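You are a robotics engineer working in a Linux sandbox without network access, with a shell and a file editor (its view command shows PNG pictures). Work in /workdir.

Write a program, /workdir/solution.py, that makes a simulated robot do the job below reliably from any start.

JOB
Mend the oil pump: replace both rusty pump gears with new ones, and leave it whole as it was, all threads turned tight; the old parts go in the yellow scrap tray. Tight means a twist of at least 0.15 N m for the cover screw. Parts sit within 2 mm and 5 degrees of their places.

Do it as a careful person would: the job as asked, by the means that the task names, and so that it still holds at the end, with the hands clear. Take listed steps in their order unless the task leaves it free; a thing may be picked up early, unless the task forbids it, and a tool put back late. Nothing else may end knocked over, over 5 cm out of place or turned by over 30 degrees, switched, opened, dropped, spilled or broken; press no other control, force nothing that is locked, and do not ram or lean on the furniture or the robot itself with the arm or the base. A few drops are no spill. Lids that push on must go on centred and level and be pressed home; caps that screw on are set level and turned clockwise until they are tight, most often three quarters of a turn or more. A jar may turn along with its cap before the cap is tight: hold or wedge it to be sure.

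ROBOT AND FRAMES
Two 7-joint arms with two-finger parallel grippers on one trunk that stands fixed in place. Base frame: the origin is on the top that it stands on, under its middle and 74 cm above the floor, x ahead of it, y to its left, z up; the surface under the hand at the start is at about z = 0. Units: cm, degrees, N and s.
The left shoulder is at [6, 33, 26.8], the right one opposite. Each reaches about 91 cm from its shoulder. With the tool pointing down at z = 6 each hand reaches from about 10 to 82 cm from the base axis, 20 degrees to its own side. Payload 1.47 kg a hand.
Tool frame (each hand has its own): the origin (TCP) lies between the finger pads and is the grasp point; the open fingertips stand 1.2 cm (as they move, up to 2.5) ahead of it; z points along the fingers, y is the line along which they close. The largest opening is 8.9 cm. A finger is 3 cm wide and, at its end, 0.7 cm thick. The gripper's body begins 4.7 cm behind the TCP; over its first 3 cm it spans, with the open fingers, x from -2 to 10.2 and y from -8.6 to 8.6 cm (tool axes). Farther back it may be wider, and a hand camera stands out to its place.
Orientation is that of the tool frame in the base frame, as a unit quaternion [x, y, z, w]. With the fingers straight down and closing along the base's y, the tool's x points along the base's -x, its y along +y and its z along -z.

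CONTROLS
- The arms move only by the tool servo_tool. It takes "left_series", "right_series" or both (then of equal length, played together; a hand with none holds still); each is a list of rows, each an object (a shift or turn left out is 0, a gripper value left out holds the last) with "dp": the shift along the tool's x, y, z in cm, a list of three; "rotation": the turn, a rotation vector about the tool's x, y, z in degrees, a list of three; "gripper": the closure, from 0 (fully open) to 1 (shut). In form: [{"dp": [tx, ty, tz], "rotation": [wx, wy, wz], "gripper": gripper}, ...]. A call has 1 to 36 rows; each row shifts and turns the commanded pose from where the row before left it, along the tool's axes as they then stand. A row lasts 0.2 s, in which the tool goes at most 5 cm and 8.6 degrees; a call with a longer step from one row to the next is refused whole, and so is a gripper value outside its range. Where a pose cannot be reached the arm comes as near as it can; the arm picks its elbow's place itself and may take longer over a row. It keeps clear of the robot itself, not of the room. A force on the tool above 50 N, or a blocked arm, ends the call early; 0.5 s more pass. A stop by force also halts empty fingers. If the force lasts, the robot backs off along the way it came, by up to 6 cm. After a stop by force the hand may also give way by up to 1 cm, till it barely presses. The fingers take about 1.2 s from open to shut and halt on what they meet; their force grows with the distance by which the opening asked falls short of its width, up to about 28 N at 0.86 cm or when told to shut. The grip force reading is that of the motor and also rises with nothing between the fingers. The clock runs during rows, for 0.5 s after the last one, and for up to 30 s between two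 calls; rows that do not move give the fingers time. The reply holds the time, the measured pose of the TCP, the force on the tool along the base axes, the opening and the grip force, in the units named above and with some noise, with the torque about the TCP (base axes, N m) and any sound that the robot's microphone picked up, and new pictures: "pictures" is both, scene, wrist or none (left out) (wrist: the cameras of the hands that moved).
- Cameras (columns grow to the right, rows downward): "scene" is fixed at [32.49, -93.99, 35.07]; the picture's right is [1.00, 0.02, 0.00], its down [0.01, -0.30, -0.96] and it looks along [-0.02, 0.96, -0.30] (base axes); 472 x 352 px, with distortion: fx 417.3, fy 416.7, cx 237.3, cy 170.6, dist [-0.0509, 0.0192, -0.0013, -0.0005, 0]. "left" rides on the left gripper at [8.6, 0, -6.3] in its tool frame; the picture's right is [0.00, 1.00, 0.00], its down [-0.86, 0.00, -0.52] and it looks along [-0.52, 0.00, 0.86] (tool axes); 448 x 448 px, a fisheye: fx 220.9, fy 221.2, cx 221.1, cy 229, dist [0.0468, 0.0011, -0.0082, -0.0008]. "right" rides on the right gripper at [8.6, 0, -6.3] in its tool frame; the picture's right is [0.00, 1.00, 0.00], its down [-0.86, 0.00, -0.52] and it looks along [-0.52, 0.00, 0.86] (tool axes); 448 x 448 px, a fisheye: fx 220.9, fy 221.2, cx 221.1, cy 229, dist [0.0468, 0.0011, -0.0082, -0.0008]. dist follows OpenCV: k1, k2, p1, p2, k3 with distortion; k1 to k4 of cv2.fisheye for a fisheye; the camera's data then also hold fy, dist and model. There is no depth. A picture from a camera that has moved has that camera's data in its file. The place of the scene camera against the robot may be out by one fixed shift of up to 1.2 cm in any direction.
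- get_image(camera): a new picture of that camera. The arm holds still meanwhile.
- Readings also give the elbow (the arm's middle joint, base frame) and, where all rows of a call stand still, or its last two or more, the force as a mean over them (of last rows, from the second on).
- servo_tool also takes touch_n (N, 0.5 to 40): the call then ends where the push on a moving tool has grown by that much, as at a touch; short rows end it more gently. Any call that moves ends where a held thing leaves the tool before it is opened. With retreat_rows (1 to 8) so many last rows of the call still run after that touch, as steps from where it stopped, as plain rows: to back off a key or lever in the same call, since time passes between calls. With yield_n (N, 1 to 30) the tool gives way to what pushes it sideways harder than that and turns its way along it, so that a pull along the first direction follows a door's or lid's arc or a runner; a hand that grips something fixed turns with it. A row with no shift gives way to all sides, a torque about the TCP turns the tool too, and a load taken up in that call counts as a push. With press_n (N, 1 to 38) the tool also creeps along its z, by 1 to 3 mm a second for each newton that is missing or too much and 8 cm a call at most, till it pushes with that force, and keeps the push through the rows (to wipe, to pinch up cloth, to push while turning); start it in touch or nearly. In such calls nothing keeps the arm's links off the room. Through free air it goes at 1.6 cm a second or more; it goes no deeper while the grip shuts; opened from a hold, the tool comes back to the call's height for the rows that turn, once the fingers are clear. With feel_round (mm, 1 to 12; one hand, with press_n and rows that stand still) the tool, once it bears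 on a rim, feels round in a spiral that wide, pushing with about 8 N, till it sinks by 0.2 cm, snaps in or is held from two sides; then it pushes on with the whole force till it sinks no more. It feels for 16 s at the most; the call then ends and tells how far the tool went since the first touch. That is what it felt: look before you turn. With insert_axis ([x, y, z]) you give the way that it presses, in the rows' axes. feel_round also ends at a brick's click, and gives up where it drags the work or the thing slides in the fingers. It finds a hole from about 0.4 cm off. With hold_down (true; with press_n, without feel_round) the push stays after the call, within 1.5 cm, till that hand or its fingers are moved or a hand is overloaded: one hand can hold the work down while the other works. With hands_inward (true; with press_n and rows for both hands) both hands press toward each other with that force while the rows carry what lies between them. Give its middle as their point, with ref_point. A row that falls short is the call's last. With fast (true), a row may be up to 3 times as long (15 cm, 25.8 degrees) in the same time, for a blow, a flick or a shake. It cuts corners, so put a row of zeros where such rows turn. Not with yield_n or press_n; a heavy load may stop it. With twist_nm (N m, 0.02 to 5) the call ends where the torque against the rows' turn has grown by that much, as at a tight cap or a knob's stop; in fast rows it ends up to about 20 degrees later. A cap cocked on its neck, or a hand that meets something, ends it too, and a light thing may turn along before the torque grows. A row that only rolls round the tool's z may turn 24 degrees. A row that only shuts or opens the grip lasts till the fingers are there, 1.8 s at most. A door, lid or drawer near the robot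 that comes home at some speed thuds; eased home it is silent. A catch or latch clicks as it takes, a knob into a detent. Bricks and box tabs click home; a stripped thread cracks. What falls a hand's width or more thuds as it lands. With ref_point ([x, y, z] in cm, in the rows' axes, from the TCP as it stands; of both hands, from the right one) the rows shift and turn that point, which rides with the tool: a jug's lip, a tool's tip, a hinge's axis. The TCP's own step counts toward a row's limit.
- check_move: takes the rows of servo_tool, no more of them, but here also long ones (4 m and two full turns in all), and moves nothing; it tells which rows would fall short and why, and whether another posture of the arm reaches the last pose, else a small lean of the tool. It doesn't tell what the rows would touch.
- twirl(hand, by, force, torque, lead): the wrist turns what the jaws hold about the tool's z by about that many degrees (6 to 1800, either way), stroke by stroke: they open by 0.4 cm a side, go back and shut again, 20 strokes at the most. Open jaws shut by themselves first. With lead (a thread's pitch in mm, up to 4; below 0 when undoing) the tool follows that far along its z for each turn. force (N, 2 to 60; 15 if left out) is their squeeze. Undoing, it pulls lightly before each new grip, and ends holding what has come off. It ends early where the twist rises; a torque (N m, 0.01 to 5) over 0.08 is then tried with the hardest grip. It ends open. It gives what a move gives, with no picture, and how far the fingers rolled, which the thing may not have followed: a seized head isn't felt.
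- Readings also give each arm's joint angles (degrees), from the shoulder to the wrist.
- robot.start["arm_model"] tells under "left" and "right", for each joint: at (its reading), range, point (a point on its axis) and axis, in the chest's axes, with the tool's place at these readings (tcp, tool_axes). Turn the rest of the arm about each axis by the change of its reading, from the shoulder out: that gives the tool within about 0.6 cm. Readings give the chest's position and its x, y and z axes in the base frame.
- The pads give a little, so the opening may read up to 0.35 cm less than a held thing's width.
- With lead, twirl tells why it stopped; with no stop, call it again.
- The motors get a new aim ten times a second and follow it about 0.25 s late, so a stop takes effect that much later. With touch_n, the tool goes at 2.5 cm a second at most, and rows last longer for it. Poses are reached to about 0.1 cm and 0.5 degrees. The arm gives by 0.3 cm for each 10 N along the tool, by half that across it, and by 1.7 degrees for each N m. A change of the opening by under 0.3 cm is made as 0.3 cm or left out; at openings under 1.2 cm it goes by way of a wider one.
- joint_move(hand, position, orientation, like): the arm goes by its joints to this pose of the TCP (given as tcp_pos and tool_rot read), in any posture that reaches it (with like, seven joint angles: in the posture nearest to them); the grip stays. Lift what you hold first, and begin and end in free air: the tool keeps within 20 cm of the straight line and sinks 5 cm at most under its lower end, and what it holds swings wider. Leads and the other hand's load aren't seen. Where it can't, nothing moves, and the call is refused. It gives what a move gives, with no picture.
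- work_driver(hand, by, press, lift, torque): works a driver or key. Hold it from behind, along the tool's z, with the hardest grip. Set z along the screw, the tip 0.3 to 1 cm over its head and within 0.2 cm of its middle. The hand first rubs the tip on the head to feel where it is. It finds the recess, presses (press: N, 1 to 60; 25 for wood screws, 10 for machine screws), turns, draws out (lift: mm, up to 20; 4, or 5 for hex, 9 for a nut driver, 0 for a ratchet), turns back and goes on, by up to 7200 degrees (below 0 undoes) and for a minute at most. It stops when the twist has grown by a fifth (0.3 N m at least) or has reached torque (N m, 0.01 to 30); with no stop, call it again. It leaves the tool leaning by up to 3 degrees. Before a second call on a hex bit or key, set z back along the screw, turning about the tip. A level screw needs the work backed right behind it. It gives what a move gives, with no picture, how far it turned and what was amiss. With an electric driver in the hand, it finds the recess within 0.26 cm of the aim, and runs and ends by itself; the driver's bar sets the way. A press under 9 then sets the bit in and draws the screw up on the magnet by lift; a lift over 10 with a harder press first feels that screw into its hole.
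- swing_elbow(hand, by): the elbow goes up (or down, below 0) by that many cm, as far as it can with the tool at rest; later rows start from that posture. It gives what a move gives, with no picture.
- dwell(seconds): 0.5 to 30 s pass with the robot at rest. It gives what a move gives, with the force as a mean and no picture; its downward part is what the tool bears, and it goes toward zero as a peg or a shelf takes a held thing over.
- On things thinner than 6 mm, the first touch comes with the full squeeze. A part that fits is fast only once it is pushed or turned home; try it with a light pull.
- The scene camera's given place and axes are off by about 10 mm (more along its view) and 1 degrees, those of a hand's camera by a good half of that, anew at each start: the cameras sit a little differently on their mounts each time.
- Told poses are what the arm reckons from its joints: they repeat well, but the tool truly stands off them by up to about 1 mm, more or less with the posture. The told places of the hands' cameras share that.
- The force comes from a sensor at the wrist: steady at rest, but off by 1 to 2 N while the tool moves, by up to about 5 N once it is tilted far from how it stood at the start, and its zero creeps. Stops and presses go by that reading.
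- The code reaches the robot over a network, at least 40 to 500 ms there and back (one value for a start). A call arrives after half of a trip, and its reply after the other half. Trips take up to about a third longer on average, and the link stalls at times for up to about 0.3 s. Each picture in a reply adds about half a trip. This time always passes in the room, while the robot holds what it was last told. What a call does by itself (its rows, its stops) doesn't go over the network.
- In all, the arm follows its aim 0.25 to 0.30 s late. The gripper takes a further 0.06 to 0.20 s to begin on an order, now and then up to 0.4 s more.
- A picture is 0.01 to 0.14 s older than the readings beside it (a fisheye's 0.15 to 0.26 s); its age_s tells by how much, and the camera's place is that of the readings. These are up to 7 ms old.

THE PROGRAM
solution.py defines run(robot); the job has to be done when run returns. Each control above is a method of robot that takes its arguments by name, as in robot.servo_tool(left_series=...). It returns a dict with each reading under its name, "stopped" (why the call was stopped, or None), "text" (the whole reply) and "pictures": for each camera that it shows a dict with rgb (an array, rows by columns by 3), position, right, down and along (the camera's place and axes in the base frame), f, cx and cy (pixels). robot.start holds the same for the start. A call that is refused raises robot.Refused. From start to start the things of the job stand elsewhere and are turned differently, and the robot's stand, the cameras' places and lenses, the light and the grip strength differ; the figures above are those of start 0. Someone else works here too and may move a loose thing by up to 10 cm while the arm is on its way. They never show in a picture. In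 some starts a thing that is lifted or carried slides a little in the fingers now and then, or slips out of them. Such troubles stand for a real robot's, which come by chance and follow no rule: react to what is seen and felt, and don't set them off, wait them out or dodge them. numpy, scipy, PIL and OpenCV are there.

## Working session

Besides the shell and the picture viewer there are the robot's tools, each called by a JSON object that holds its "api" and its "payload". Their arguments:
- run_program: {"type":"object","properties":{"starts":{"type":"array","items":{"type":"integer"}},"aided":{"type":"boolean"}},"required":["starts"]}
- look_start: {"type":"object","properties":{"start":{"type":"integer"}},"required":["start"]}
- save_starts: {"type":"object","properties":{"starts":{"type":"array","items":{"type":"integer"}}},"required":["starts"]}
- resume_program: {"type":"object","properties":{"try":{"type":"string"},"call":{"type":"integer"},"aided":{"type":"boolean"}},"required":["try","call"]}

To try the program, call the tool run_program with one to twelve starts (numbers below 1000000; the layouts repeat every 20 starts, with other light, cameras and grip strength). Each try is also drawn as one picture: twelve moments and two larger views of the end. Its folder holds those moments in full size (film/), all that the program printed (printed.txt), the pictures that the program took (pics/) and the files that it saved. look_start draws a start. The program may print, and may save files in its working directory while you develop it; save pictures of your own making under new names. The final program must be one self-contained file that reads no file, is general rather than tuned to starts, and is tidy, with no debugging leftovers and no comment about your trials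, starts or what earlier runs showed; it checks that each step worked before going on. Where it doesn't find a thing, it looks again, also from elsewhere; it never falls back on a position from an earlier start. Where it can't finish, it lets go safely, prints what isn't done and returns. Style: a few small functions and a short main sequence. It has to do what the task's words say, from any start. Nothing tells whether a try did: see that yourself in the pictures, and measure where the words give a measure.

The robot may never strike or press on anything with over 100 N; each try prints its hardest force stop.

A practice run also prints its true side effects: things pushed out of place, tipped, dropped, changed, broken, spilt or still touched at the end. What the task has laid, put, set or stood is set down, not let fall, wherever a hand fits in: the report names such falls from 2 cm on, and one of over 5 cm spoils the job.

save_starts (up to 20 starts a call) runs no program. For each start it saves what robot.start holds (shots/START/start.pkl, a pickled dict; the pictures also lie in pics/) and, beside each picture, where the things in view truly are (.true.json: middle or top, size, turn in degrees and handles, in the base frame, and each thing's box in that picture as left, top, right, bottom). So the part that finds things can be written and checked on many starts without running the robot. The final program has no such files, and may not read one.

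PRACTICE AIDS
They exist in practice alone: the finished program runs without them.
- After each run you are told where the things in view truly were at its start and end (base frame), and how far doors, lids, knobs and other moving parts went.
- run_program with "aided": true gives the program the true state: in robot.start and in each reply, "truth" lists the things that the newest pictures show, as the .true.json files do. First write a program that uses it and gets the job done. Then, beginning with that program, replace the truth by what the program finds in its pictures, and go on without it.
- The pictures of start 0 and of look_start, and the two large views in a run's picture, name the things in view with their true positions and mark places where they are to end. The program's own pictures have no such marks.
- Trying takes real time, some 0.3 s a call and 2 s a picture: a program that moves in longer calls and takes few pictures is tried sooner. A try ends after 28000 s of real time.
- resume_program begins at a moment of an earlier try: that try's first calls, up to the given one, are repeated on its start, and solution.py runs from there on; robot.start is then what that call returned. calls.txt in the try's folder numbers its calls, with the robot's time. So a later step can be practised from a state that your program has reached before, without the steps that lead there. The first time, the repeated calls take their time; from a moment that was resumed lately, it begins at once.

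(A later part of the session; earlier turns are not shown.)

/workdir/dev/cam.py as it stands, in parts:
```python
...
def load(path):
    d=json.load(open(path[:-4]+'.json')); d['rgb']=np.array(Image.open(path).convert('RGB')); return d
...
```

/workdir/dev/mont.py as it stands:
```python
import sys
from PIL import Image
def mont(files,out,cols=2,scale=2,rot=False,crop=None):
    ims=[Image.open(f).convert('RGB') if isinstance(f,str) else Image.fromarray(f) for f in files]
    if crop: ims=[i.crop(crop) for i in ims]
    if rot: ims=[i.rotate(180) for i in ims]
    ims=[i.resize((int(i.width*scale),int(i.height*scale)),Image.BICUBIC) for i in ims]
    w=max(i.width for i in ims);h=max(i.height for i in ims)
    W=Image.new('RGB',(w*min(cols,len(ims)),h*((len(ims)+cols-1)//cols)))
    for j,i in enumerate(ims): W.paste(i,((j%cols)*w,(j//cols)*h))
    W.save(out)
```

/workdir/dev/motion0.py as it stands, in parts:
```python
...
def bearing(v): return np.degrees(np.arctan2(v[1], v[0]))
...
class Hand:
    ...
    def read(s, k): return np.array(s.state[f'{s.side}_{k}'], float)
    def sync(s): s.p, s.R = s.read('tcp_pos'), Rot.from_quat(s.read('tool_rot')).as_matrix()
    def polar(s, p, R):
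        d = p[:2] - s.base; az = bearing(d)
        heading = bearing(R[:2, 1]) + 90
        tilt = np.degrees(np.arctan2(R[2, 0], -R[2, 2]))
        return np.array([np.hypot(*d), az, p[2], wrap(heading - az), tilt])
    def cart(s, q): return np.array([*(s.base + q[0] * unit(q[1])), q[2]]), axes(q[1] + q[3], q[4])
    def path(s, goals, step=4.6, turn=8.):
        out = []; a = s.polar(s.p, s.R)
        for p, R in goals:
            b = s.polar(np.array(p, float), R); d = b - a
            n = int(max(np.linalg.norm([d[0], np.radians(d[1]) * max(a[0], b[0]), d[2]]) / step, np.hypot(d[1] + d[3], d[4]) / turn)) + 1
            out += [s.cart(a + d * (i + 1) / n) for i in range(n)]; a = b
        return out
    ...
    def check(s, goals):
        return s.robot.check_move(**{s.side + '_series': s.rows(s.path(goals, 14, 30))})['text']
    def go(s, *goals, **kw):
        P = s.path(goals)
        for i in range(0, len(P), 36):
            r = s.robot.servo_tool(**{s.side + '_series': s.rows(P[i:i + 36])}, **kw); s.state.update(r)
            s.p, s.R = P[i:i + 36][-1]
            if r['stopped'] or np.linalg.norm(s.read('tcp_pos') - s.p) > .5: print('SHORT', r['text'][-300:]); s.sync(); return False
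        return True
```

{"api": "run_program", "payload": {"starts": [0,1,2,3,4,5,6,7], "aided": true}}

```text
start 0: the program ran to its end; ended at 169 s after 294 calls; force stops 0; side effects: none; picture: runs/016_start0/film.png
truly, at the start (base frame, cm): new pump gear middle [19.2, 23.3, 2.6], turned 179.0 degrees; new pump gear middle [19.8, -0.7, 2.6], turned 132.0 degrees; pump cover middle [27.2, -12.0, 6.1], turned -90.0 degrees; cover screw middle [23.7, -8.9, 5.4], turned -90.0 degrees; cover screw middle [30.7, -15.1, 5.4], turned -90.0 degrees; yellow scrap tray top [28.1, -35.9, 0.4], turned -52.0 degrees; leaflet middle [58.1, -21.6, 13.3], turned -71.0 degrees; red hex key middle [24.7, 15.6, 5.7], turned -63.0 degrees; yellow scrap tray middle [28.1, -35.9, 1.5], turned -52.0 degrees; gear board middle [21.0, 13.7, 1.6], turned -63.0 degrees
truly, at the end (base frame, cm): new pump gear middle [19.2, 23.3, 2.6], turned 179.0 degrees; new pump gear middle [19.8, -0.7, 2.6], turned 132.0 degrees; pump cover middle [27.2, -12.0, 6.1], turned -90.0 degrees; cover screw middle [23.7, -8.9, 5.4], turned -90.0 degrees; cover screw middle [30.7, -15.1, 5.4], turned -90.0 degrees; yellow scrap tray top [28.1, -35.9, 0.4], turned -52.0 degrees
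/workdir/runs/016_start0 True
left [  51.6  -38.6   25.7 -141.4    0. ] [  27.5    8.1   12.   102.5   -1.8   69.6 -140.1]
right [ 4.110e+01 -1.980e+01  2.980e+01 -1.601e+02 -1.000e-01] [-69.5 -18.9  43.1 119.   13.3  75.4 148.6]
park left [-43.4 -32.  -25.3 117.9 -13.   91.4  14.6] [-3.89 26.7  54.2 ] 8.1
park right [-66.4 -28.2  -9.8 118.1  -4.4  89.8   5. ] [  1.5  -24.79  55.11] 12.2
home left [  5.2 -24.2  16.  124.4   6.5  79.1  -6.6] [-1.51 32.21 55.61] 16.9
RES left 0 gear 19.2 23.3 6.2 r16 az-36 b.......B
RES left 1 gear 10.4 17.2 6.2 r16 az-74 B.......B
RES left 2 gear 18.6 29.2 6.2 r13 az-17 BBBjjjBBB
RES left 3 gear 32.1 8.2 6.2 r36 az-44 .........
RES left 5 gear 30.2 19.6 6.2 r28 az-29 .........
RES left 6 keyA 13.7 -8.9 17.5 r43 az-80 .........
RES left 7 keyA 18.7 -18.9 17.5 r53 az-76 oOoOOOoOO
RES left 8 keyA 23.7 -18.9 17.5 r55 az-71 o.OO.....
RES left 9 keyA 23.7 11.1 17.5 r28 az-51 .........
RES left 11 pump 22.2 -12.0 7.2 r48 az-70 .........
RES left 12 key 43.6 12.3 11.6 r43 az-29 .........
RES left 14 key 26.3 -3.0 11.6 r41 az-61 .........
RES left 15 key 41.2 -6.2 11.6 r53 az-48 .........
RES left 16 key 43.4 -1.1 11.6 r51 az-42 .........
RES left 18 key 29.6 11.3 11.6 r32 az-43 .........
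RES left 19 tray 25.3 -35.1 6.7 r71 az-74 .o.......
real 82.25075840950012
park left [-41.  -32.4 -27.  117.7 -13.8  91.6  15.4] [-4.39 27.1  54.  ] 90.2
home right [-20.1 -29.6  34.9 123.9  16.7  81.5 -16.3] [ -2.98 -26.5   54.4 ] 95.0
RES right 0 gear 19.2 23.3 6.2 r58 az77 OOOOOOOOO
RES right 1 gear 10.4 17.2 6.2 r50 az85 BOOOOOOOO
RES right 2 gear 18.6 29.2 6.2 r63 az79 OOOOOOOOO
RES right 3 gear 32.1 8.2 6.2 r49 az58 .........
RES right 5 gear 30.2 19.6 6.2 r58 az65 .........
RES right 6 keyA 13.7 -8.9 17.5 r25 az72 .........
RES right 7 keyA 18.7 -18.9 17.5 r19 az48 .........
RES right 8 keyA 23.7 -18.9 17.5 r23 az39 .........
RES right 9 keyA 23.7 11.1 17.5 r48 az68 .........
RES right 11 pump 22.2 -12.0 7.2 r27 az52 .........
RES right 12 key 43.6 12.3 11.6 r59 az50 .........
RES right 14 key 26.3 -3.0 11.6 r36 az56 .........
RES right 15 key 41.2 -6.2 11.6 r44 az37 .........
RES right 16 key 43.4 -1.1 11.6 r49 az40 .........
RES right 18 key 29.6 11.3 11.6 r50 az62 .........
RES right 19 tray 25.3 -35.1 6.7 r19 az-6 .........
real 71.92150354385376
park right [-66.7 -28.2  -9.5 118.2  -4.5  89.7   4.8] [  1.49 -24.8   55.1 ] 168.4

start 1: the program ran to its end; ended at 94 s after 258 calls; force stops 0; side effects: none; picture: runs/016_start1/film.png
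truly, at the start (base frame, cm): new pump gear middle [10.4, 17.2, 2.6], turned 26.0 degrees; new pump gear middle [35.3, 12.9, 2.6], turned -86.0 degrees; pump cover middle [22.2, 13.0, 6.1], turned -90.0 degrees; cover screw middle [18.7, 16.1, 5.4], turned -90.0 degrees; cover screw middle [25.7, 9.9, 5.4], turned -90.0 degrees; yellow scrap tray top [24.5, -14.5, 0.4], turned -98.0 degrees; red hex key middle [43.1, 31.1, 5.7], turned -93.0 degrees; leaflet middle [59.3, 16.2, 13.3], turned -87.0 degrees; gear board middle [38.9, 31.3, 1.6], turned -93.0 degrees; yellow scrap tray middle [24.5, -14.5, 1.5], turned -98.0 degrees
truly, at the end (base frame, cm): new pump gear middle [10.4, 17.2, 2.6], turned 26.0 degrees; new pump gear middle [35.3, 12.9, 2.6], turned -86.0 degrees; pump cover middle [22.2, 13.0, 6.1], turned -90.0 degrees; cover screw middle [18.7, 16.1, 5.4], turned -90.0 degrees; cover screw middle [25.7, 9.9, 5.4], turned -90.0 degrees; yellow scrap tray top [24.5, -14.5, 0.4], turned -98.0 degrees; gudgeon pin middle [22.7, -77.0, 3.8], turned -90.0 degrees; pin board middle [25.5, -77.0, 2.4], turned -90.0 degrees; connecting rod middle [31.0, -88.0, 8.0], turned -90.0 degrees; new piston middle [19.0, -90.5, 2.4], turned -66.0 degrees
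/workdir/runs/016_start1 True
left [ 38.2  13.4  32.9 166.6   0. ] [-37.5 -20.1  20.1 119.2   6.9  79.9 160.2]
right [ 50.4  37.   27.7 143.    0. ] [  28.5    5.1    8.9  102.9   -0.8   72.1 -142.4]
park left [-36.8 -33.6 -29.5 117.5 -15.7  92.5  17.1] [-5.5  27.61 53.71] 3.6
park right [-42.6 -32.  -26.  117.7 -13.3  91.4  14.6] [ -3.99 -26.91  54.21] 11.4
home left [ 10.9 -23.7  11.5 124.5   4.7  78.8  -4.4] [-1.19 33.29 55.7 ] 15.3
RES left 0 gear 19.8 -0.7 6.2 r36 az-68 .........
RES left 1 gear 35.3 12.9 6.2 r36 az-34 .........
RES left 2 gear 27.5 18.7 6.2 r26 az-34 .........
RES left 3 gear 12.8 7.8 6.2 r26 az-75 .........
RES left 5 key 43.2 5.1 11.6 r46 az-37 .........
RES left 6 key 31.5 9.6 11.6 r35 az-43 .........
RES left 7 key 23.3 3.8 11.6 r34 az-59 .........
RES left 8 key 34.8 -3.6 11.6 r47 az-52 .........
RES left 9 key 39.2 26.7 11.6 r34 az-11 .........
RES left 11 scrA 18.7 -8.9 8.3 r44 az-73 .........
RES left 16 tray 27.6 -36.0 6.7 r72 az-73 xxxxxxxxx
RES left 19 key 28.9 19.0 11.6 r27 az-31 .........
real 44.01965284347534
park left [-36.7 -33.5 -29.7 117.5 -15.7  92.5  17.1] [-5.48 27.7  53.71] 47.3
home right [  6.  -24.2  15.4 124.4   6.4  79.1  -6.3] [ -1.52 -32.4   55.6 ] 51.1
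RES right 0 gear 19.8 -0.7 6.2 r35 az67 .........
RES right 1 gear 35.3 12.9 6.2 r54 az57 .........
RES right 2 gear 27.5 18.7 6.2 r56 az67 .........
RES right 3 gear 12.8 7.8 6.2 r41 az81 .........
RES right 5 key 43.2 5.1 11.6 r53 az46 .........
RES right 6 key 31.5 9.6 11.6 r50 az59 .........
RES right 7 key 23.3 3.8 11.6 r41 az65 .........
RES right 8 key 34.8 -3.6 11.6 r41 az46 .........
RES right 9 key 39.2 26.7 11.6 r68 az61 .........
RES right 11 scrA 18.7 -8.9 8.3 r27 az62 .........
RES right 12 tray 23.5 -45.4 6.7 r21 az-35 .........
RES right 14 tray 19.5 -52.1 6.7 r23 az-55 .........
RES right 15 tray 27.9 -40.4 6.7 r23 az-19 .........
RES right 16 tray 27.6 -36.0 6.7 r22 az-8 .........
RES right 18 tray 28.4 -40.0 6.7 r23 az-17 .........
RES right 19 key 28.9 19.0 11.6 r57 az66 .........
real 49.74498891830444
park right [-40.3 -32.2 -27.4 117.4 -14.   91.8  15.5] [ -4.51 -27.28  54.12] 93.9

start 2: the program ran to its end; ended at 53 s after 249 calls; force stops 0; side effects: none; picture: runs/016_start2/film.png
truly, at the start (base frame, cm): new pump gear middle [18.6, 29.2, 2.6], turned -150.0 degrees; new pump gear middle [27.5, 18.7, 2.6], turned -151.0 degrees; pump cover middle [27.2, 28.0, 6.1], turned -90.0 degrees; cover screw middle [23.7, 31.1, 5.4], turned -90.0 degrees; cover screw middle [30.7, 24.9, 5.4], turned -90.0 degrees; yellow scrap tray top [20.9, -5.4, 0.4], turned -118.0 degrees; red hex key middle [25.2, 48.0, 5.7], turned -62.0 degrees; leaflet middle [50.0, 35.6, 13.3], turned -93.0 degrees; gear board middle [21.5, 46.0, 1.6], turned -62.0 degrees; yellow scrap tray middle [20.9, -5.4, 1.5], turned -118.0 degrees
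truly, at the end (base frame, cm): new pump gear middle [18.6, 29.2, 2.6], turned -150.0 degrees; new pump gear middle [27.5, 18.7, 2.6], turned -151.0 degrees; pump cover middle [27.2, 28.0, 6.1], turned -90.0 degrees; cover screw middle [23.7, 31.1, 5.4], turned -90.0 degrees; cover screw middle [30.7, 24.9, 5.4], turned -90.0 degrees; yellow scrap tray top [20.9, -5.4, 0.4], turned -118.0 degrees; red hex key middle [25.2, 48.0, 5.7], turned -62.0 degrees; gudgeon pin middle [27.7, -62.0, 3.8], turned -90.0 degrees; connecting rod middle [36.0, -73.0, 8.0], turned -90.0 degrees; new piston middle [24.0, -75.5, 2.4], turned -66.0 degrees; pin board middle [30.5, -62.0, 2.4], turned -90.0 degrees; gear board middle [21.5, 46.0, 1.6], turned -62.0 degrees; rod rack middle [36.0, -73.0, 5.1], turned -90.0 degrees
/workdir/runs/016_start2 True
left [3.790e+01 2.720e+01 3.160e+01 1.528e+02 1.000e-01] [-51.7 -20.9  20.5 121.9   7.3  78.  146.1]
right [ 50.6  49.6  33.4 130.4   0. ] [  46.     5.4    3.9   93.2   -0.4   81.5 -130.1]
park left [-46.1 -31.1 -23.8 117.7 -11.6  91.3  12.8] [-3.21 26.5  54.39] 3.5
park right [-31.4 -35.2 -32.7 117.1 -18.   93.5  19.8] [ -6.82 -28.5   53.31] 11.0
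home left [  0.9 -24.6  19.5 124.1   8.   79.5  -7.7] [-1.7  31.39 55.5 ] 14.8
RES left 0 pump 27.2 -12.0 7.2 r50 az-65 .........
RES left 1 pump 22.2 13.0 7.2 r26 az-51 .........
RES left 2 pump 27.2 28.0 7.2 r22 az-13 .........
RES left 3 key 35.0 33.1 11.6 r29 az0 .........
RES left 5 tray 37.2 -35.8 6.7 r76 az-66 XXXXXXXXX
RES left 10 gear 19.5 -5.2 6.2 r41 az-71 .........
RES left 11 scrB 25.7 -15.1 8.3 r52 az-68 .........
RES left 13 gear 14.8 9.6 6.2 r25 az-69 .........
RES left 15 gear 10.8 -10.0 6.2 r43 az-84 .........
RES left 16 gear 18.6 0.8 6.2 r35 az-69 .........
RES left 17 gear 17.4 18.6 6.2 r18 az-52 ........j
RES left 19 gear 15.1 3.4 6.2 r31 az-73 .........
real 46.146005630493164
park left [-45.9 -30.9 -23.7 117.7 -11.9  91.3  13.2] [-3.11 26.58 54.4 ] 31.1
home right [ 15.6 -23.3   7.7 124.4   2.9  78.8  -2.9] [ -0.79 -34.2   55.81] 34.9
RES right 0 pump 27.2 -12.0 7.2 r30 az45 .........
RES right 1 pump 22.2 13.0 7.2 r49 az71 .........
RES right 2 pump 27.2 28.0 7.2 r65 az71 .........
RES right 3 key 35.0 33.1 11.6 r72 az66 XXXXXXXXX
RES right 5 tray 37.2 -35.8 6.7 r31 az-5 .........
RES right 6 tray 30.0 -43.9 6.7 r26 az-24 .........
RES right 7 tray 31.8 -43.7 6.7 r28 az-23 .........
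RES right 8 tray 19.4 -52.9 6.7 r24 az-56 .........
RES right 10 gear 19.5 -5.2 6.2 r31 az64 .........
RES right 11 scrB 25.7 -15.1 8.3 r27 az42 .........
RES right 13 gear 14.8 9.6 6.2 r43 az78 .........
RES right 15 gear 10.8 -10.0 6.2 r23 az78 .........
RES right 16 gear 18.6 0.8 6.2 r36 az70 .........
RES right 17 gear 17.4 18.6 6.2 r53 az78 oo.ooooo.
RES right 19 gear 15.1 3.4 6.2 r38 az76 .........
real 52.81821537017822
park right [-30.7 -35.7 -33.  117.3 -18.6  93.6  20.3] [ -7.11 -28.49  53.21] 53.2

start 3: the program ran to its end; ended at 104 s after 276 calls; force stops 0; side effects: none; picture: runs/016_start3/film.png
truly, at the start (base frame, cm): new pump gear middle [32.1, 8.2, 2.6], turned -170.0 degrees; new pump gear middle [12.8, 7.8, 2.6], turned -130.0 degrees; pump cover middle [22.2, 13.0, 6.1], turned -90.0 degrees; cover screw middle [18.7, 16.1, 5.4], turned -90.0 degrees; cover screw middle [25.7, 9.9, 5.4], turned -90.0 degrees; yellow scrap tray top [14.8, -14.8, 0.4], turned -115.0 degrees; red hex key middle [35.0, 33.1, 5.7], turned -128.0 degrees; leaflet middle [54.1, 5.2, 13.3], turned -94.0 degrees; gear board middle [31.7, 35.6, 1.6], turned -128.0 degrees
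truly, at the end (base frame, cm): new pump gear middle [32.1, 8.2, 2.6], turned -170.0 degrees; new pump gear middle [12.8, 7.8, 2.6], turned -130.0 degrees; pump cover middle [22.2, 13.0, 6.1], turned -90.0 degrees; cover screw middle [18.7, 16.1, 5.4], turned -90.0 degrees; cover screw middle [25.7, 9.9, 5.4], turned -90.0 degrees; yellow scrap tray top [14.8, -14.8, 0.4], turned -115.0 degrees; gudgeon pin middle [22.7, -77.0, 3.8], turned -90.0 degrees; pin board middle [25.5, -77.0, 2.4], turned -90.0 degrees; connecting rod middle [31.0, -88.0, 8.0], turned -90.0 degrees; new piston middle [19.0, -90.5, 2.4], turned -66.0 degrees
/workdir/runs/016_start3 True
left [ 37.4   5.4  29.5 174.6   0. ] [-53.2 -27.5  39.1 125.6  17.4  77.  158.6]
right [ 5.470e+01  3.450e+01  3.350e+01  1.456e+02 -1.000e-01] [  15.3   15.2   23.3   81.6   -6.    84.4 -141.6]
park left [-52.3 -30.  -19.7 118.   -9.5  90.6  10.5] [-1.69 25.91 54.7 ] 3.8
park right [-50.6 -30.4 -20.6 117.7 -10.3  90.8  11. ] [ -2.21 -25.99  54.57] 11.6
home left [ -4.2 -25.7  23.5 124.4  10.   79.7  -9.7] [-2.19 30.31 55.31] 15.4
RES left 0 scrA 23.7 -8.9 8.3 r45 az-67 .........
RES left 1 scrA 18.7 16.1 8.3 r21 az-53 .........
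RES left 2 scrA 23.7 31.1 8.3 r18 az-6 ........b
RES left 4 gear 38.8 -7.2 6.2 r52 az-51 .........
RES left 6 gear 6.7 9.5 6.2 r24 az-88 ...B.....
RES left 7 gear 27.1 -12.6 6.2 r50 az-65 .........
RES left 8 gear 37.1 -20.2 6.2 r62 az-60 .........
RES left 9 gear 35.6 17.4 6.2 r33 az-28 .........
RES left 10 gear 28.2 9.7 6.2 r32 az-46 .........
RES left 11 keyA 18.7 -8.9 17.5 r44 az-73 .........
RES left 13 gear 29.2 -1.3 6.2 r41 az-56 .........
RES left 15 gear 21.2 18.0 6.2 r21 az-45 .........
RES left 16 gear 35.3 -7.3 6.2 r50 az-54 .........
RES left 17 gear 20.0 32.4 6.2 r14 az-2 BJBjjjBjB
RES left 19 gear 31.3 1.1 6.2 r41 az-52 .........
real 62.03087496757507
park left [-51.5 -30.1 -20.1 118.   -9.7  90.4  10.8] [-1.92 26.   54.61] 57.6
home right [ -4.  -25.6  23.2 124.1   9.9  80.   -9.4] [ -2.1  -30.41  55.31] 62.2
RES right 0 scrA 23.7 -8.9 8.3 r30 az54 .........
RES right 1 scrA 18.7 16.1 8.3 r51 az75 .....o...
RES right 2 scrA 23.7 31.1 8.3 r66 az75 .......o.
RES right 4 gear 38.8 -7.2 6.2 r42 az38 .........
RES right 6 gear 6.7 9.5 6.2 r43 az89 .........
RES right 7 gear 27.1 -12.6 6.2 r29 az44 .........
RES right 8 gear 37.1 -20.2 6.2 r34 az22 .........
RES right 9 gear 35.6 17.4 6.2 r58 az60 .........
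RES right 10 gear 28.2 9.7 6.2 r48 az63 .........
RES right 11 keyA 18.7 -8.9 17.5 r27 az62 .........
RES right 13 gear 29.2 -1.3 6.2 r39 az54 .........
RES right 15 gear 21.2 18.0 6.2 r53 az73 .....o...
RES right 16 gear 35.3 -7.3 6.2 r39 az41 .........
RES right 17 gear 20.0 32.4 6.2 r67 az78 OOOOOOOOO
RES right 19 gear 31.3 1.1 6.2 r42 az53 .........
real 52.658000469207764
park right [-50.1 -30.1 -21.  117.5 -10.4  90.8  11.4] [ -2.19 -26.2   54.61] 103.9

start 4: the program ran to its end; ended at 101 s after 258 calls; force stops 0; side effects: none; picture: runs/016_start4/film.png
truly, at the start (base frame, cm): new pump gear middle [38.8, -7.2, 2.6], turned 97.0 degrees; new pump gear middle [32.1, -1.4, 2.6], turned 52.0 degrees; pump cover middle [27.2, -12.0, 6.1], turned -90.0 degrees; cover screw middle [23.7, -8.9, 5.4], turned -90.0 degrees; cover screw middle [30.7, -15.1, 5.4], turned -90.0 degrees; yellow scrap tray top [40.8, -42.1, 0.4], turned -109.0 degrees; red hex key middle [24.6, 10.8, 5.7], turned -111.0 degrees; yellow scrap tray middle [40.8, -42.1, 1.5], turned -109.0 degrees; leaflet middle [62.1, -22.5, 13.3], turned -89.0 degrees; gear board middle [20.6, 12.3, 1.6], turned -111.0 degrees
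truly, at the end (base frame, cm): new pump gear middle [38.8, -7.2, 2.6], turned 97.0 degrees; new pump gear middle [32.1, -1.4, 2.6], turned 52.0 degrees; pump cover middle [27.2, -12.0, 6.1], turned -90.0 degrees; cover screw middle [23.7, -8.9, 5.4], turned -90.0 degrees; cover screw middle [30.7, -15.1, 5.4], turned -90.0 degrees; yellow scrap tray top [40.8, -42.1, 0.4], turned -109.0 degrees
/workdir/runs/016_start4 True
left [ 5.03e+01 -3.69e+01  2.72e+01 -1.43e+02 -1.00e-01] [  25.6    5.    11.9  103.7   -1.1   71.3 -142.2]
right [  44.2  -14.2   29.6 -165.7   -0. ] [-59.   -9.8  41.5 113.5   6.7  73.9 160.2]
park left [-44.4 -31.4 -24.6 117.5 -12.6  91.6  14.2] [-3.5  26.71 54.31] 7.8
park right [-62.9 -28.8 -12.3 118.4  -5.8  89.8   6.4] [  0.59 -25.    55.01] 11.6
home left [  4.3 -24.3  16.6 124.3   6.8  79.1  -6.6] [-1.61 32.11 55.6 ] 16.2
RES left 0 scrB 30.7 -15.1 8.3 r54 az-63 .........
RES left 1 scrB 25.7 9.9 8.3 r30 az-50 .........
RES left 2 scrB 30.7 24.9 8.3 r26 az-18 .........
RES left 4 gear 32.1 -1.4 6.2 r43 az-53 .........
RES left 6 gear 29.4 -0.6 6.2 r41 az-55 .........
RES left 7 gear 31.8 -27.9 6.2 r66 az-67 .........
RES left 8 gear 15.7 -5.6 6.2 r40 az-76 .........
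RES left 9 gear 26.5 42.8 6.2 r23 az26 .........
RES left 10 key 41.7 -0.7 11.6 r49 az-43 .........
RES left 13 key 35.5 26.0 11.6 r30 az-13 .........
RES left 15 pump 22.2 -17.0 7.2 r53 az-72 .........
RES left 16 pump 27.2 -17.0 7.2 r54 az-67 .........
RES left 17 key 42.4 27.0 11.6 r37 az-9 .........
RES left 19 pump 22.2 -7.0 7.2 r43 az-68 .........
real 49.84697079658508
park left [-41.6 -32.1 -26.4 117.4 -13.7  92.   15.2] [-4.2  27.11 54.1 ] 56.3
home right [-15.7 -28.3  32.  124.   14.7  80.9 -14.1] [ -2.9 -27.6  54.7] 60.3
RES right 0 scrB 30.7 -15.1 8.3 r31 az36 .........
RES right 1 scrB 25.7 9.9 8.3 r47 az65 .........
RES right 2 scrB 30.7 24.9 8.3 r63 az67 .........
RES right 4 gear 32.1 -1.4 6.2 r41 az50 .........
RES right 6 gear 29.4 -0.6 6.2 r40 az54 .........
RES right 7 gear 31.8 -27.9 6.2 r26 az11 .........
RES right 8 gear 15.7 -5.6 6.2 r29 az71 .........
RES right 10 key 41.7 -0.7 11.6 r48 az42 .........
RES right 11 tray 31.6 -40.9 6.7 r27 az-17 .........
RES right 13 key 35.5 26.0 11.6 r66 az63 .........
RES right 15 pump 22.2 -17.0 7.2 r23 az45 .........
RES right 16 pump 27.2 -17.0 7.2 r27 az37 .........
RES right 17 key 42.4 27.0 11.6 r70 az59 .........
RES right 19 pump 22.2 -7.0 7.2 r31 az58 .........
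real 48.738640546798706
park right [-62.6 -28.3 -12.4 117.9  -5.9  90.    6.4] [  0.7 -25.2  55. ] 100.8

start 5: the program ran to its end; ended at 136 s after 267 calls; force stops 0; side effects: none; picture: runs/016_start5/film.png
truly, at the start (base frame, cm): new pump gear middle [15.0, -0.3, 2.6], turned 42.0 degrees; new pump gear middle [30.2, 19.6, 2.6], turned 158.0 degrees; pump cover middle [27.2, -12.0, 6.1], turned -90.0 degrees; cover screw middle [23.7, -8.9, 5.4], turned -90.0 degrees; cover screw middle [30.7, -15.1, 5.4], turned -90.0 degrees; yellow scrap tray top [37.2, -35.8, 0.4], turned -67.0 degrees; red hex key middle [43.2, 5.1, 5.7], turned -106.0 degrees; yellow scrap tray middle [37.2, -35.8, 1.5], turned -67.0 degrees; leaflet middle [61.3, -8.6, 13.3], turned -89.0 degrees; gear board middle [39.2, 6.3, 1.6], turned -106.0 degrees
truly, at the end (base frame, cm): new pump gear middle [15.0, -0.3, 2.6], turned 42.0 degrees; new pump gear middle [30.2, 19.6, 2.6], turned 158.0 degrees; pump cover middle [27.2, -12.0, 6.1], turned -90.0 degrees; cover screw middle [23.7, -8.9, 5.4], turned -90.0 degrees; cover screw middle [30.7, -15.1, 5.4], turned -90.0 degrees; yellow scrap tray top [37.2, -35.8, 0.4], turned -67.0 degrees
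/workdir/runs/016_start5 True
left [  53.7  -34.9   34.1 -145.1    0. ] [  15.9   12.9   22.3   83.5   -4.9   84.5 -141.8]
right [  37.9   -8.2   28.2 -171.8    0. ] [-58.5 -27.   42.  126.6  18.4  74.9 155.3]
park left [-50.4 -30.5 -20.8 118.1 -10.4  90.7  11.5] [-2.2  26.   54.51] 7.8
park right [-56.3 -29.4 -17.  118.   -7.9  90.3   8.6] [ -0.79 -25.49  54.8 ] 11.7
home left [ -2.1 -25.3  21.9 124.3   9.2  79.5  -9. ] [-2.   30.68 55.42] 15.7
RES left 0 keyA 23.7 -8.9 17.5 r45 az-67 .........
RES left 1 keyA 18.7 16.1 17.5 r21 az-53 .........
RES left 2 keyA 23.7 31.1 17.5 r18 az-6 .........
RES left 4 key 24.6 10.8 11.6 r29 az-50 .........
RES left 6 pump 17.2 -12.0 7.2 r46 az-76 .........
RES left 7 pump 22.2 -22.0 7.2 r57 az-74 ..oo.....
RES left 8 pump 27.2 -22.0 7.2 r59 az-69 .........
RES left 9 pump 27.2 8.0 7.2 r33 az-50 .........
RES left 11 key 25.4 14.2 11.6 r27 az-44 .........
RES left 13 tray 20.2 -16.7 6.7 r52 az-74 ...o.....
RES left 15 scrA 18.7 -13.9 8.3 r49 az-75 .........
RES left 16 scrA 23.7 -13.9 8.3 r50 az-69 .........
RES left 17 tray 29.9 -22.0 6.7 r60 az-67 .........
RES left 19 scrA 18.7 -3.9 8.3 r39 az-71 .........
real 58.189950466156006
park left [-50.1 -30.4 -20.8 118.  -10.5  90.6  11.7] [-2.21 26.11 54.6 ] 71.7
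home right [ -8.6 -26.6  26.9 124.3  11.7  79.9 -11.3] [ -2.49 -29.3   55.12] 75.8
RES right 0 keyA 23.7 -8.9 17.5 r30 az54 .........
RES right 1 keyA 18.7 16.1 17.5 r51 az75 ...O.OoOo
RES right 2 keyA 23.7 31.1 17.5 r66 az75 Oo..oOOO.
RES right 4 key 24.6 10.8 11.6 r48 az67 .........
RES right 6 pump 17.2 -12.0 7.2 r24 az62 .........
RES right 7 pump 22.2 -22.0 7.2 r20 az34 .........
RES right 8 pump 27.2 -22.0 7.2 r24 az27 .........
RES right 9 pump 27.2 8.0 7.2 r46 az63 .........
RES right 10 tray 28.4 -45.0 6.7 r25 az-28 .........
RES right 11 key 25.4 14.2 11.6 r51 az68 .........
RES right 13 tray 20.2 -16.7 6.7 r22 az49 .........
RES right 15 scrA 18.7 -13.9 8.3 r23 az56 .........
RES right 16 scrA 23.7 -13.9 8.3 r26 az47 .........
RES right 17 tray 29.9 -22.0 6.7 r26 az25 .........
RES right 19 scrA 18.7 -3.9 8.3 r32 az66 .........
real 67.3462278842926
park right [-55.1 -29.4 -17.6 117.9  -8.4  90.4   9.5] [ -1.   -25.71  54.81] 136.0

start 6: the program ran to its end; ended at 161 s after 258 calls; force stops 0; side effects: none; picture: runs/016_start6/film.png
truly, at the start (base frame, cm): new pump gear middle [6.7, 9.5, 2.6], turned 24.0 degrees; new pump gear middle [29.4, -0.6, 2.6], turned 6.0 degrees; pump cover middle [17.2, -12.0, 6.1], turned -90.0 degrees; cover screw middle [13.7, -8.9, 5.4], turned -90.0 degrees; cover screw middle [20.7, -15.1, 5.4], turned -90.0 degrees; yellow scrap tray top [30.0, -43.9, 0.4], turned -88.0 degrees; red hex key middle [31.5, 9.6, 5.7], turned -89.0 degrees; leaflet middle [56.8, -10.8, 13.3], turned -90.0 degrees; yellow scrap tray middle [30.0, -43.9, 1.5], turned -88.0 degrees; gear board middle [27.3, 9.6, 1.6], turned -89.0 degrees
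truly, at the end (base frame, cm): new pump gear middle [6.7, 9.5, 2.6], turned 24.0 degrees; new pump gear middle [29.4, -0.6, 2.6], turned 6.0 degrees; pump cover middle [17.2, -12.0, 6.1], turned -90.0 degrees; cover screw middle [13.7, -8.9, 5.4], turned -90.0 degrees; cover screw middle [20.7, -15.1, 5.4], turned -90.0 degrees; yellow scrap tray top [30.0, -43.9, 0.4], turned -88.0 degrees
/workdir/runs/016_start6 True
left [  51.6  -50.9   35.7 -129.1    0. ] [  48.3    8.     2.9   86.1   -0.4   85.9 -128.8]
right [  28.4  -11.7   35.8 -168.4    0. ] [-54.2 -43.9  26.3 127.3  17.9  93.3 146.6]
park left [-29.9 -35.9 -33.5 117.1 -18.7  93.8  20.9] [-7.31 28.7  53.09] 7.8
park right [-42.6 -32.  -25.8 117.6 -13.4  91.5  14.5] [ -4.02 -26.91  54.19] 11.8
home left [ 17.1 -23.3   6.5 124.6   2.4  78.6  -2.4] [-0.7  34.42 55.8 ] 16.1
RES left 0 key 24.7 15.6 11.6 r26 az-43 .........
RES left 1 key 43.1 31.1 11.6 r37 az-3 .........
RES left 2 key 25.2 48.0 11.6 r24 az38 .........
RES left 6 scrA 13.7 -8.9 8.3 r43 az-80 .........
RES left 7 scrA 18.7 -18.9 8.3 r53 az-76 ..oo.O.o.
RES left 8 scrA 23.7 -18.9 8.3 r55 az-71 ..o......
RES left 9 scrA 23.7 11.1 8.3 r28 az-51 .........
RES left 11 gear 26.2 4.9 6.2 r35 az-54 .........
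RES left 12 gear 19.5 3.5 6.2 r32 az-65 .........
RES left 14 gear 22.3 6.0 6.2 r32 az-59 .........
RES left 15 scrB 25.7 -20.1 8.3 r57 az-70 .........
RES left 16 scrB 30.7 -20.1 8.3 r59 az-65 .........
RES left 18 gear 25.2 21.6 6.2 r22 az-31 .........
RES left 19 scrB 25.7 -10.1 8.3 r47 az-65 .........
real 62.071757555007935
park left [-28.8 -36.2 -33.9 117.2 -19.2  93.8  21.3] [-7.51 28.91 53.  ] 86.5
home right [  5.8 -24.   15.5 124.3   6.2  79.1  -6.2] [ -1.41 -32.3   55.6 ] 91.3
RES right 0 key 24.7 15.6 11.6 r52 az69 .........
RES right 1 key 43.1 31.1 11.6 r74 az60 XXXXXXXXX
RES right 4 tray 40.8 -42.1 6.7 r36 az-15 .........
RES right 6 scrA 13.7 -8.9 8.3 r25 az72 .........
RES right 7 scrA 18.7 -18.9 8.3 r19 az48 .........
RES right 8 scrA 23.7 -18.9 8.3 r23 az39 .........
RES right 9 scrA 23.7 11.1 8.3 r48 az68 .........
RES right 11 gear 26.2 4.9 6.2 r43 az62 .........
RES right 12 gear 19.5 3.5 6.2 r39 az70 .........
RES right 14 gear 22.3 6.0 6.2 r42 az67 .........
RES right 15 scrB 25.7 -20.1 8.3 r24 az33 .........
RES right 16 scrB 30.7 -20.1 8.3 r28 az28 .........
RES right 18 gear 25.2 21.6 6.2 r58 az71 .........
RES right 19 scrB 25.7 -10.1 8.3 r30 az49 .........
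real 59.922727823257446
park right [-42.1 -31.7 -26.4 117.5 -13.3  91.6  14.7] [ -4.   -27.1   54.21] 160.8

start 7: the program ran to its end; ended at 44 s after 276 calls; force stops 0; side effects: none; picture: runs/016_start7/film.png
truly, at the start (base frame, cm): new pump gear middle [27.1, -12.6, 2.6], turned 50.0 degrees; new pump gear middle [31.8, -27.9, 2.6], turned 125.0 degrees; pump cover middle [22.2, -22.0, 6.1], turned -90.0 degrees; cover screw middle [18.7, -18.9, 5.4], turned -90.0 degrees; cover screw middle [25.7, -25.1, 5.4], turned -90.0 degrees; yellow scrap tray top [31.8, -43.7, 0.4], turned -109.0 degrees; red hex key middle [23.3, 3.8, 5.7], turned -61.0 degrees; leaflet middle [57.3, -28.2, 13.3], turned -98.0 degrees; yellow scrap tray middle [31.8, -43.7, 1.5], turned -109.0 degrees; gear board middle [19.6, 1.7, 1.6], turned -61.0 degrees
truly, at the end (base frame, cm): new pump gear middle [27.1, -12.6, 2.6], turned 50.0 degrees; new pump gear middle [31.8, -27.9, 2.6], turned 125.0 degrees; pump cover middle [22.2, -22.0, 6.1], turned -90.0 degrees; cover screw middle [18.7, -18.9, 5.4], turned -90.0 degrees; cover screw middle [25.7, -25.1, 5.4], turned -90.0 degrees; yellow scrap tray top [31.8, -43.7, 0.4], turned -109.0 degrees
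/workdir/runs/016_start7 True
left [ 5.190e+01 -5.130e+01  3.390e+01 -1.288e+02 -1.000e-01] [  48.4    8.1    3.2   88.9   -0.5   82.9 -128.4]
right [ 3.080e+01 -8.600e+00  3.560e+01 -1.715e+02 -1.000e-01] [-54.7 -40.3  30.3 124.7  19.1  91.4 149.8]
park left [-29.7 -35.7 -33.3 116.9 -19.   94.   20.9] [-7.21 28.79 53.21] 7.5
park right [-45.7 -31.3 -24.  117.7 -12.   91.2  13.2] [ -3.3  -26.51  54.3 ] 10.9
home left [ 17.3 -23.3   6.5 124.2   2.3  79.1  -2.3] [-0.69 34.39 55.79] 14.5
RES left 0 tray 28.1 -35.9 6.7 r72 az-72 xxxxxxxxx
RES left 1 tray 24.5 -14.5 6.7 r51 az-69 .........
RES left 2 tray 20.9 -5.4 6.7 r41 az-69 .........
RES left 5 gear 15.0 -0.3 6.2 r34 az-75 .........
RES left 6 scrB 20.7 -15.1 8.3 r50 az-73 .........
RES left 7 scrB 25.7 -25.1 8.3 r61 az-71 .oo......
RES left 8 scrB 30.7 -25.1 8.3 r63 az-67 .........
RES left 9 scrB 30.7 4.9 8.3 r37 az-49 .........
RES left 11 gear 33.5 -12.3 6.2 r53 az-59 .........
RES left 12 gear 37.2 -16.0 6.2 r58 az-58 .........
RES left 14 gear 38.6 -24.2 6.2 r66 az-60 .........
RES left 15 keyA 18.7 -13.9 17.5 r49 az-75 ..oO.....
RES left 16 keyA 23.7 -13.9 17.5 r50 az-69 .........
RES left 18 gear 23.3 -2.7 6.2 r40 az-64 .........
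RES left 19 keyA 18.7 -3.9 17.5 r39 az-71 .........
real 48.62782430648804
park left [-28.7 -36.  -33.9 116.8 -19.3  94.   21.2] [-7.39 28.99 53.1 ] 27.6
home right [  1.1 -24.4  19.2 124.1   7.9  79.6  -7.9] [ -1.62 -31.39  55.5 ] 32.1
RES right 0 tray 28.1 -35.9 6.7 r22 az-7 .........
RES right 1 tray 24.5 -14.5 6.7 r26 az45 .........
RES right 2 tray 20.9 -5.4 6.7 r31 az62 .........
RES right 5 gear 15.0 -0.3 6.2 r34 az75 .........
RES right 6 scrB 20.7 -15.1 8.3 r23 az51 .........
RES right 7 scrB 25.7 -25.1 8.3 r21 az22 .........
RES right 8 scrB 30.7 -25.1 8.3 r26 az18 .........
RES right 9 scrB 30.7 4.9 8.3 r45 az57 .........
RES right 11 gear 33.5 -12.3 6.2 r34 az37 .........
RES right 12 gear 37.2 -16.0 6.2 r36 az29 .........
RES right 14 gear 38.6 -24.2 6.2 r34 az15 .........
RES right 15 keyA 18.7 -13.9 17.5 r23 az56 .........
RES right 16 keyA 23.7 -13.9 17.5 r26 az47 .........
RES right 18 gear 23.3 -2.7 6.2 r35 az60 .........
RES right 19 keyA 18.7 -3.9 17.5 r32 az66 .........
real 41.52059197425842
park right [-45.7 -31.1 -24.  117.6 -11.9  91.2  13.1] [ -3.2  -26.61  54.4 ] 44.4
```

```bash
cd /workdir
cat > dev/r2.py <<'E'
def run(robot):
    st=dict(robot.start); H={k:Hand(robot,k,st) for k in('left','right')}
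    L,R=H['left'],H['right']
    def code(t): 
        c='.' if t.startswith('every') else ('B' if 'body' in t else 'O' if 'other arm' in t else 'J' if 'joint' in t else 'X')
        return c.lower() if 'another posture' in t else c
    for h in (L,R):
        q=h.polar(h.p,h.R); q[2]=36; h.go(h.cart(q))
    L.go(L.cart([45,70,40,0,0])); R.go(R.cart([40,30,32,0,0]))
    for pr,paz in((45,70),(45,90),(45,120),(55,90)):
        L.go(L.cart([pr,paz,42,0,0])); s=f'park {pr} {paz} {L.read("elbow")} '
        for x,y,z in((18.6,29.2,6.2),(20,32.4,6.2),(10.4,17.2,6.2),(19.2,23.3,6.2),(23.7,31.1,17.5),(18.7,16.1,17.5)):
            d=np.array([x,y])-R.base; r=np.hypot(*d); az=bearing(d)
            s+=' '+''.join(code(R.check([R.cart([r,az,max(z+6,14),phi,0]),R.cart([r,az,z,phi,0])])) for phi in range(-160,161,40))
        print(s)
    L.go(L.cart([45,70,40,0,0])); R.go(R.cart([45,-90,42,0,0])); L.go(L.cart([30,-10,30,0,0]))
    for r in (17,16,15,14,13):
        print(r,[''.join(code(L.check([L.cart([r,-10,14,phi,t]),L.cart([r,-10,6.2,phi,t])])) for phi in (-90,-45,0,45,90)) for t in (0,-10)])
    print(L.check([L.cart([13,-10,14,0,0]),L.cart([13,-10,6.2,0,0])]))
    for r in (13,):
        p,Rm=L.cart([r,-17,14,0,0])
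        try:
            st.update(robot.joint_move(hand='left',position=p.tolist(),orientation=Rot.from_matrix(Rm).as_quat().tolist())); L.sync()
            print(L.p,L.read('joint angles'),L.read('elbow'),st['time'], code(L.check([L.cart([r,-17,6.2,0,0])])), code(L.check([L.cart([40,-17,14,0,0])])))
        except robot.Refused as e: print('refused',e)
E
cat dev/motion0.py dev/r2.py > solution.py
```

```text
(no output)
```

{"api": "run_program", "payload": {"starts": [7], "aided": true}}

```text
start 7: the program ran to its end; ended at 52 s after 281 calls; force stops 0; side effects: none; picture: runs/017_start7/film.png
truly, at the start (base frame, cm): new pump gear middle [27.1, -12.6, 2.6], turned 50.0 degrees; new pump gear middle [31.8, -27.9, 2.6], turned 125.0 degrees; pump cover middle [22.2, -22.0, 6.1], turned -90.0 degrees; cover screw middle [18.7, -18.9, 5.4], turned -90.0 degrees; cover screw middle [25.7, -25.1, 5.4], turned -90.0 degrees; yellow scrap tray top [31.8, -43.7, 0.4], turned -109.0 degrees; red hex key middle [23.3, 3.8, 5.7], turned -61.0 degrees; leaflet middle [57.3, -28.2, 13.3], turned -98.0 degrees; yellow scrap tray middle [31.8, -43.7, 1.5], turned -109.0 degrees; gear board middle [19.6, 1.7, 1.6], turned -61.0 degrees
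truly, at the end (base frame, cm): new pump gear middle [27.1, -12.6, 2.6], turned 50.0 degrees; new pump gear middle [31.8, -27.9, 2.6], turned 125.0 degrees; pump cover middle [22.2, -22.0, 6.1], turned -90.0 degrees; cover screw middle [18.7, -18.9, 5.4], turned -90.0 degrees; cover screw middle [25.7, -25.1, 5.4], turned -90.0 degrees; yellow scrap tray top [31.8, -43.7, 0.4], turned -109.0 degrees; red hex key middle [23.3, 3.8, 5.7], turned -61.0 degrees; gear board middle [19.6, 1.7, 1.6], turned -61.0 degrees
park 45 70 [ 5.39 37.29 56.3 ]  O.oBO.OoO O...O.OOB OOOOOOOOO .....BOo. .......O. ......O..
park 45 90 [ 3.   36.89 56.2 ]  B.oOOoOoO O...O.OOB OOOOOOOOO ..o..BOo. .......O. ...o.OO.O
park 45 120 [-1.79 33.69 55.5 ]  OOOOOOOOO OoOOO.OOO OOOOOOOOO OOOOOOOOO .......O. ...O.OOoO
park 55 90 [-1.2  50.19 49.99]  OooBO.OoO O...O.OOB ....OO... .....BO.. ......O.. .........
17 ['.....', '.....']
16 ['jjjjj', '.....']
15 ['BjjjB', 'B...B']
14 ['BjjjB', 'B...B']
13 ['BjjjB', 'B..bB']
left hand would fall short: row 3 (row 3: joint 2, 4 at its end (1 is at the shoulder); short by 5.0 cm and 0.0 degrees; another posture of the arm reaches the last pose)
[18.39 29.2  13.99] [109.2 -71.  -46.1 168.9 136.  -79.  -95.7] [18.3  56.8  39.79] 51.7 . .
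```

```bash
cd /workdir
python3 - <<'E'
import pickle,sys,numpy as np
sys.path.insert(0,'dev')
from mont import mont
from cam import *
ims=[]
for k in range(20):
    s=pickle.load(open(f'shots/{k}/start.pkl','rb'))
    ims+= [s['pictures']['right']['rgb'],s['pictures']['left']['rgb']]
mont(ims,'v/a.png',8,.5)
print(s['pictures']['left'].keys())
E
```

```text
dict_keys(['position', 'right', 'down', 'along', 'f', 'cx', 'cy', 'fy', 'dist', 'model', 'age_s', 'rgb'])
```

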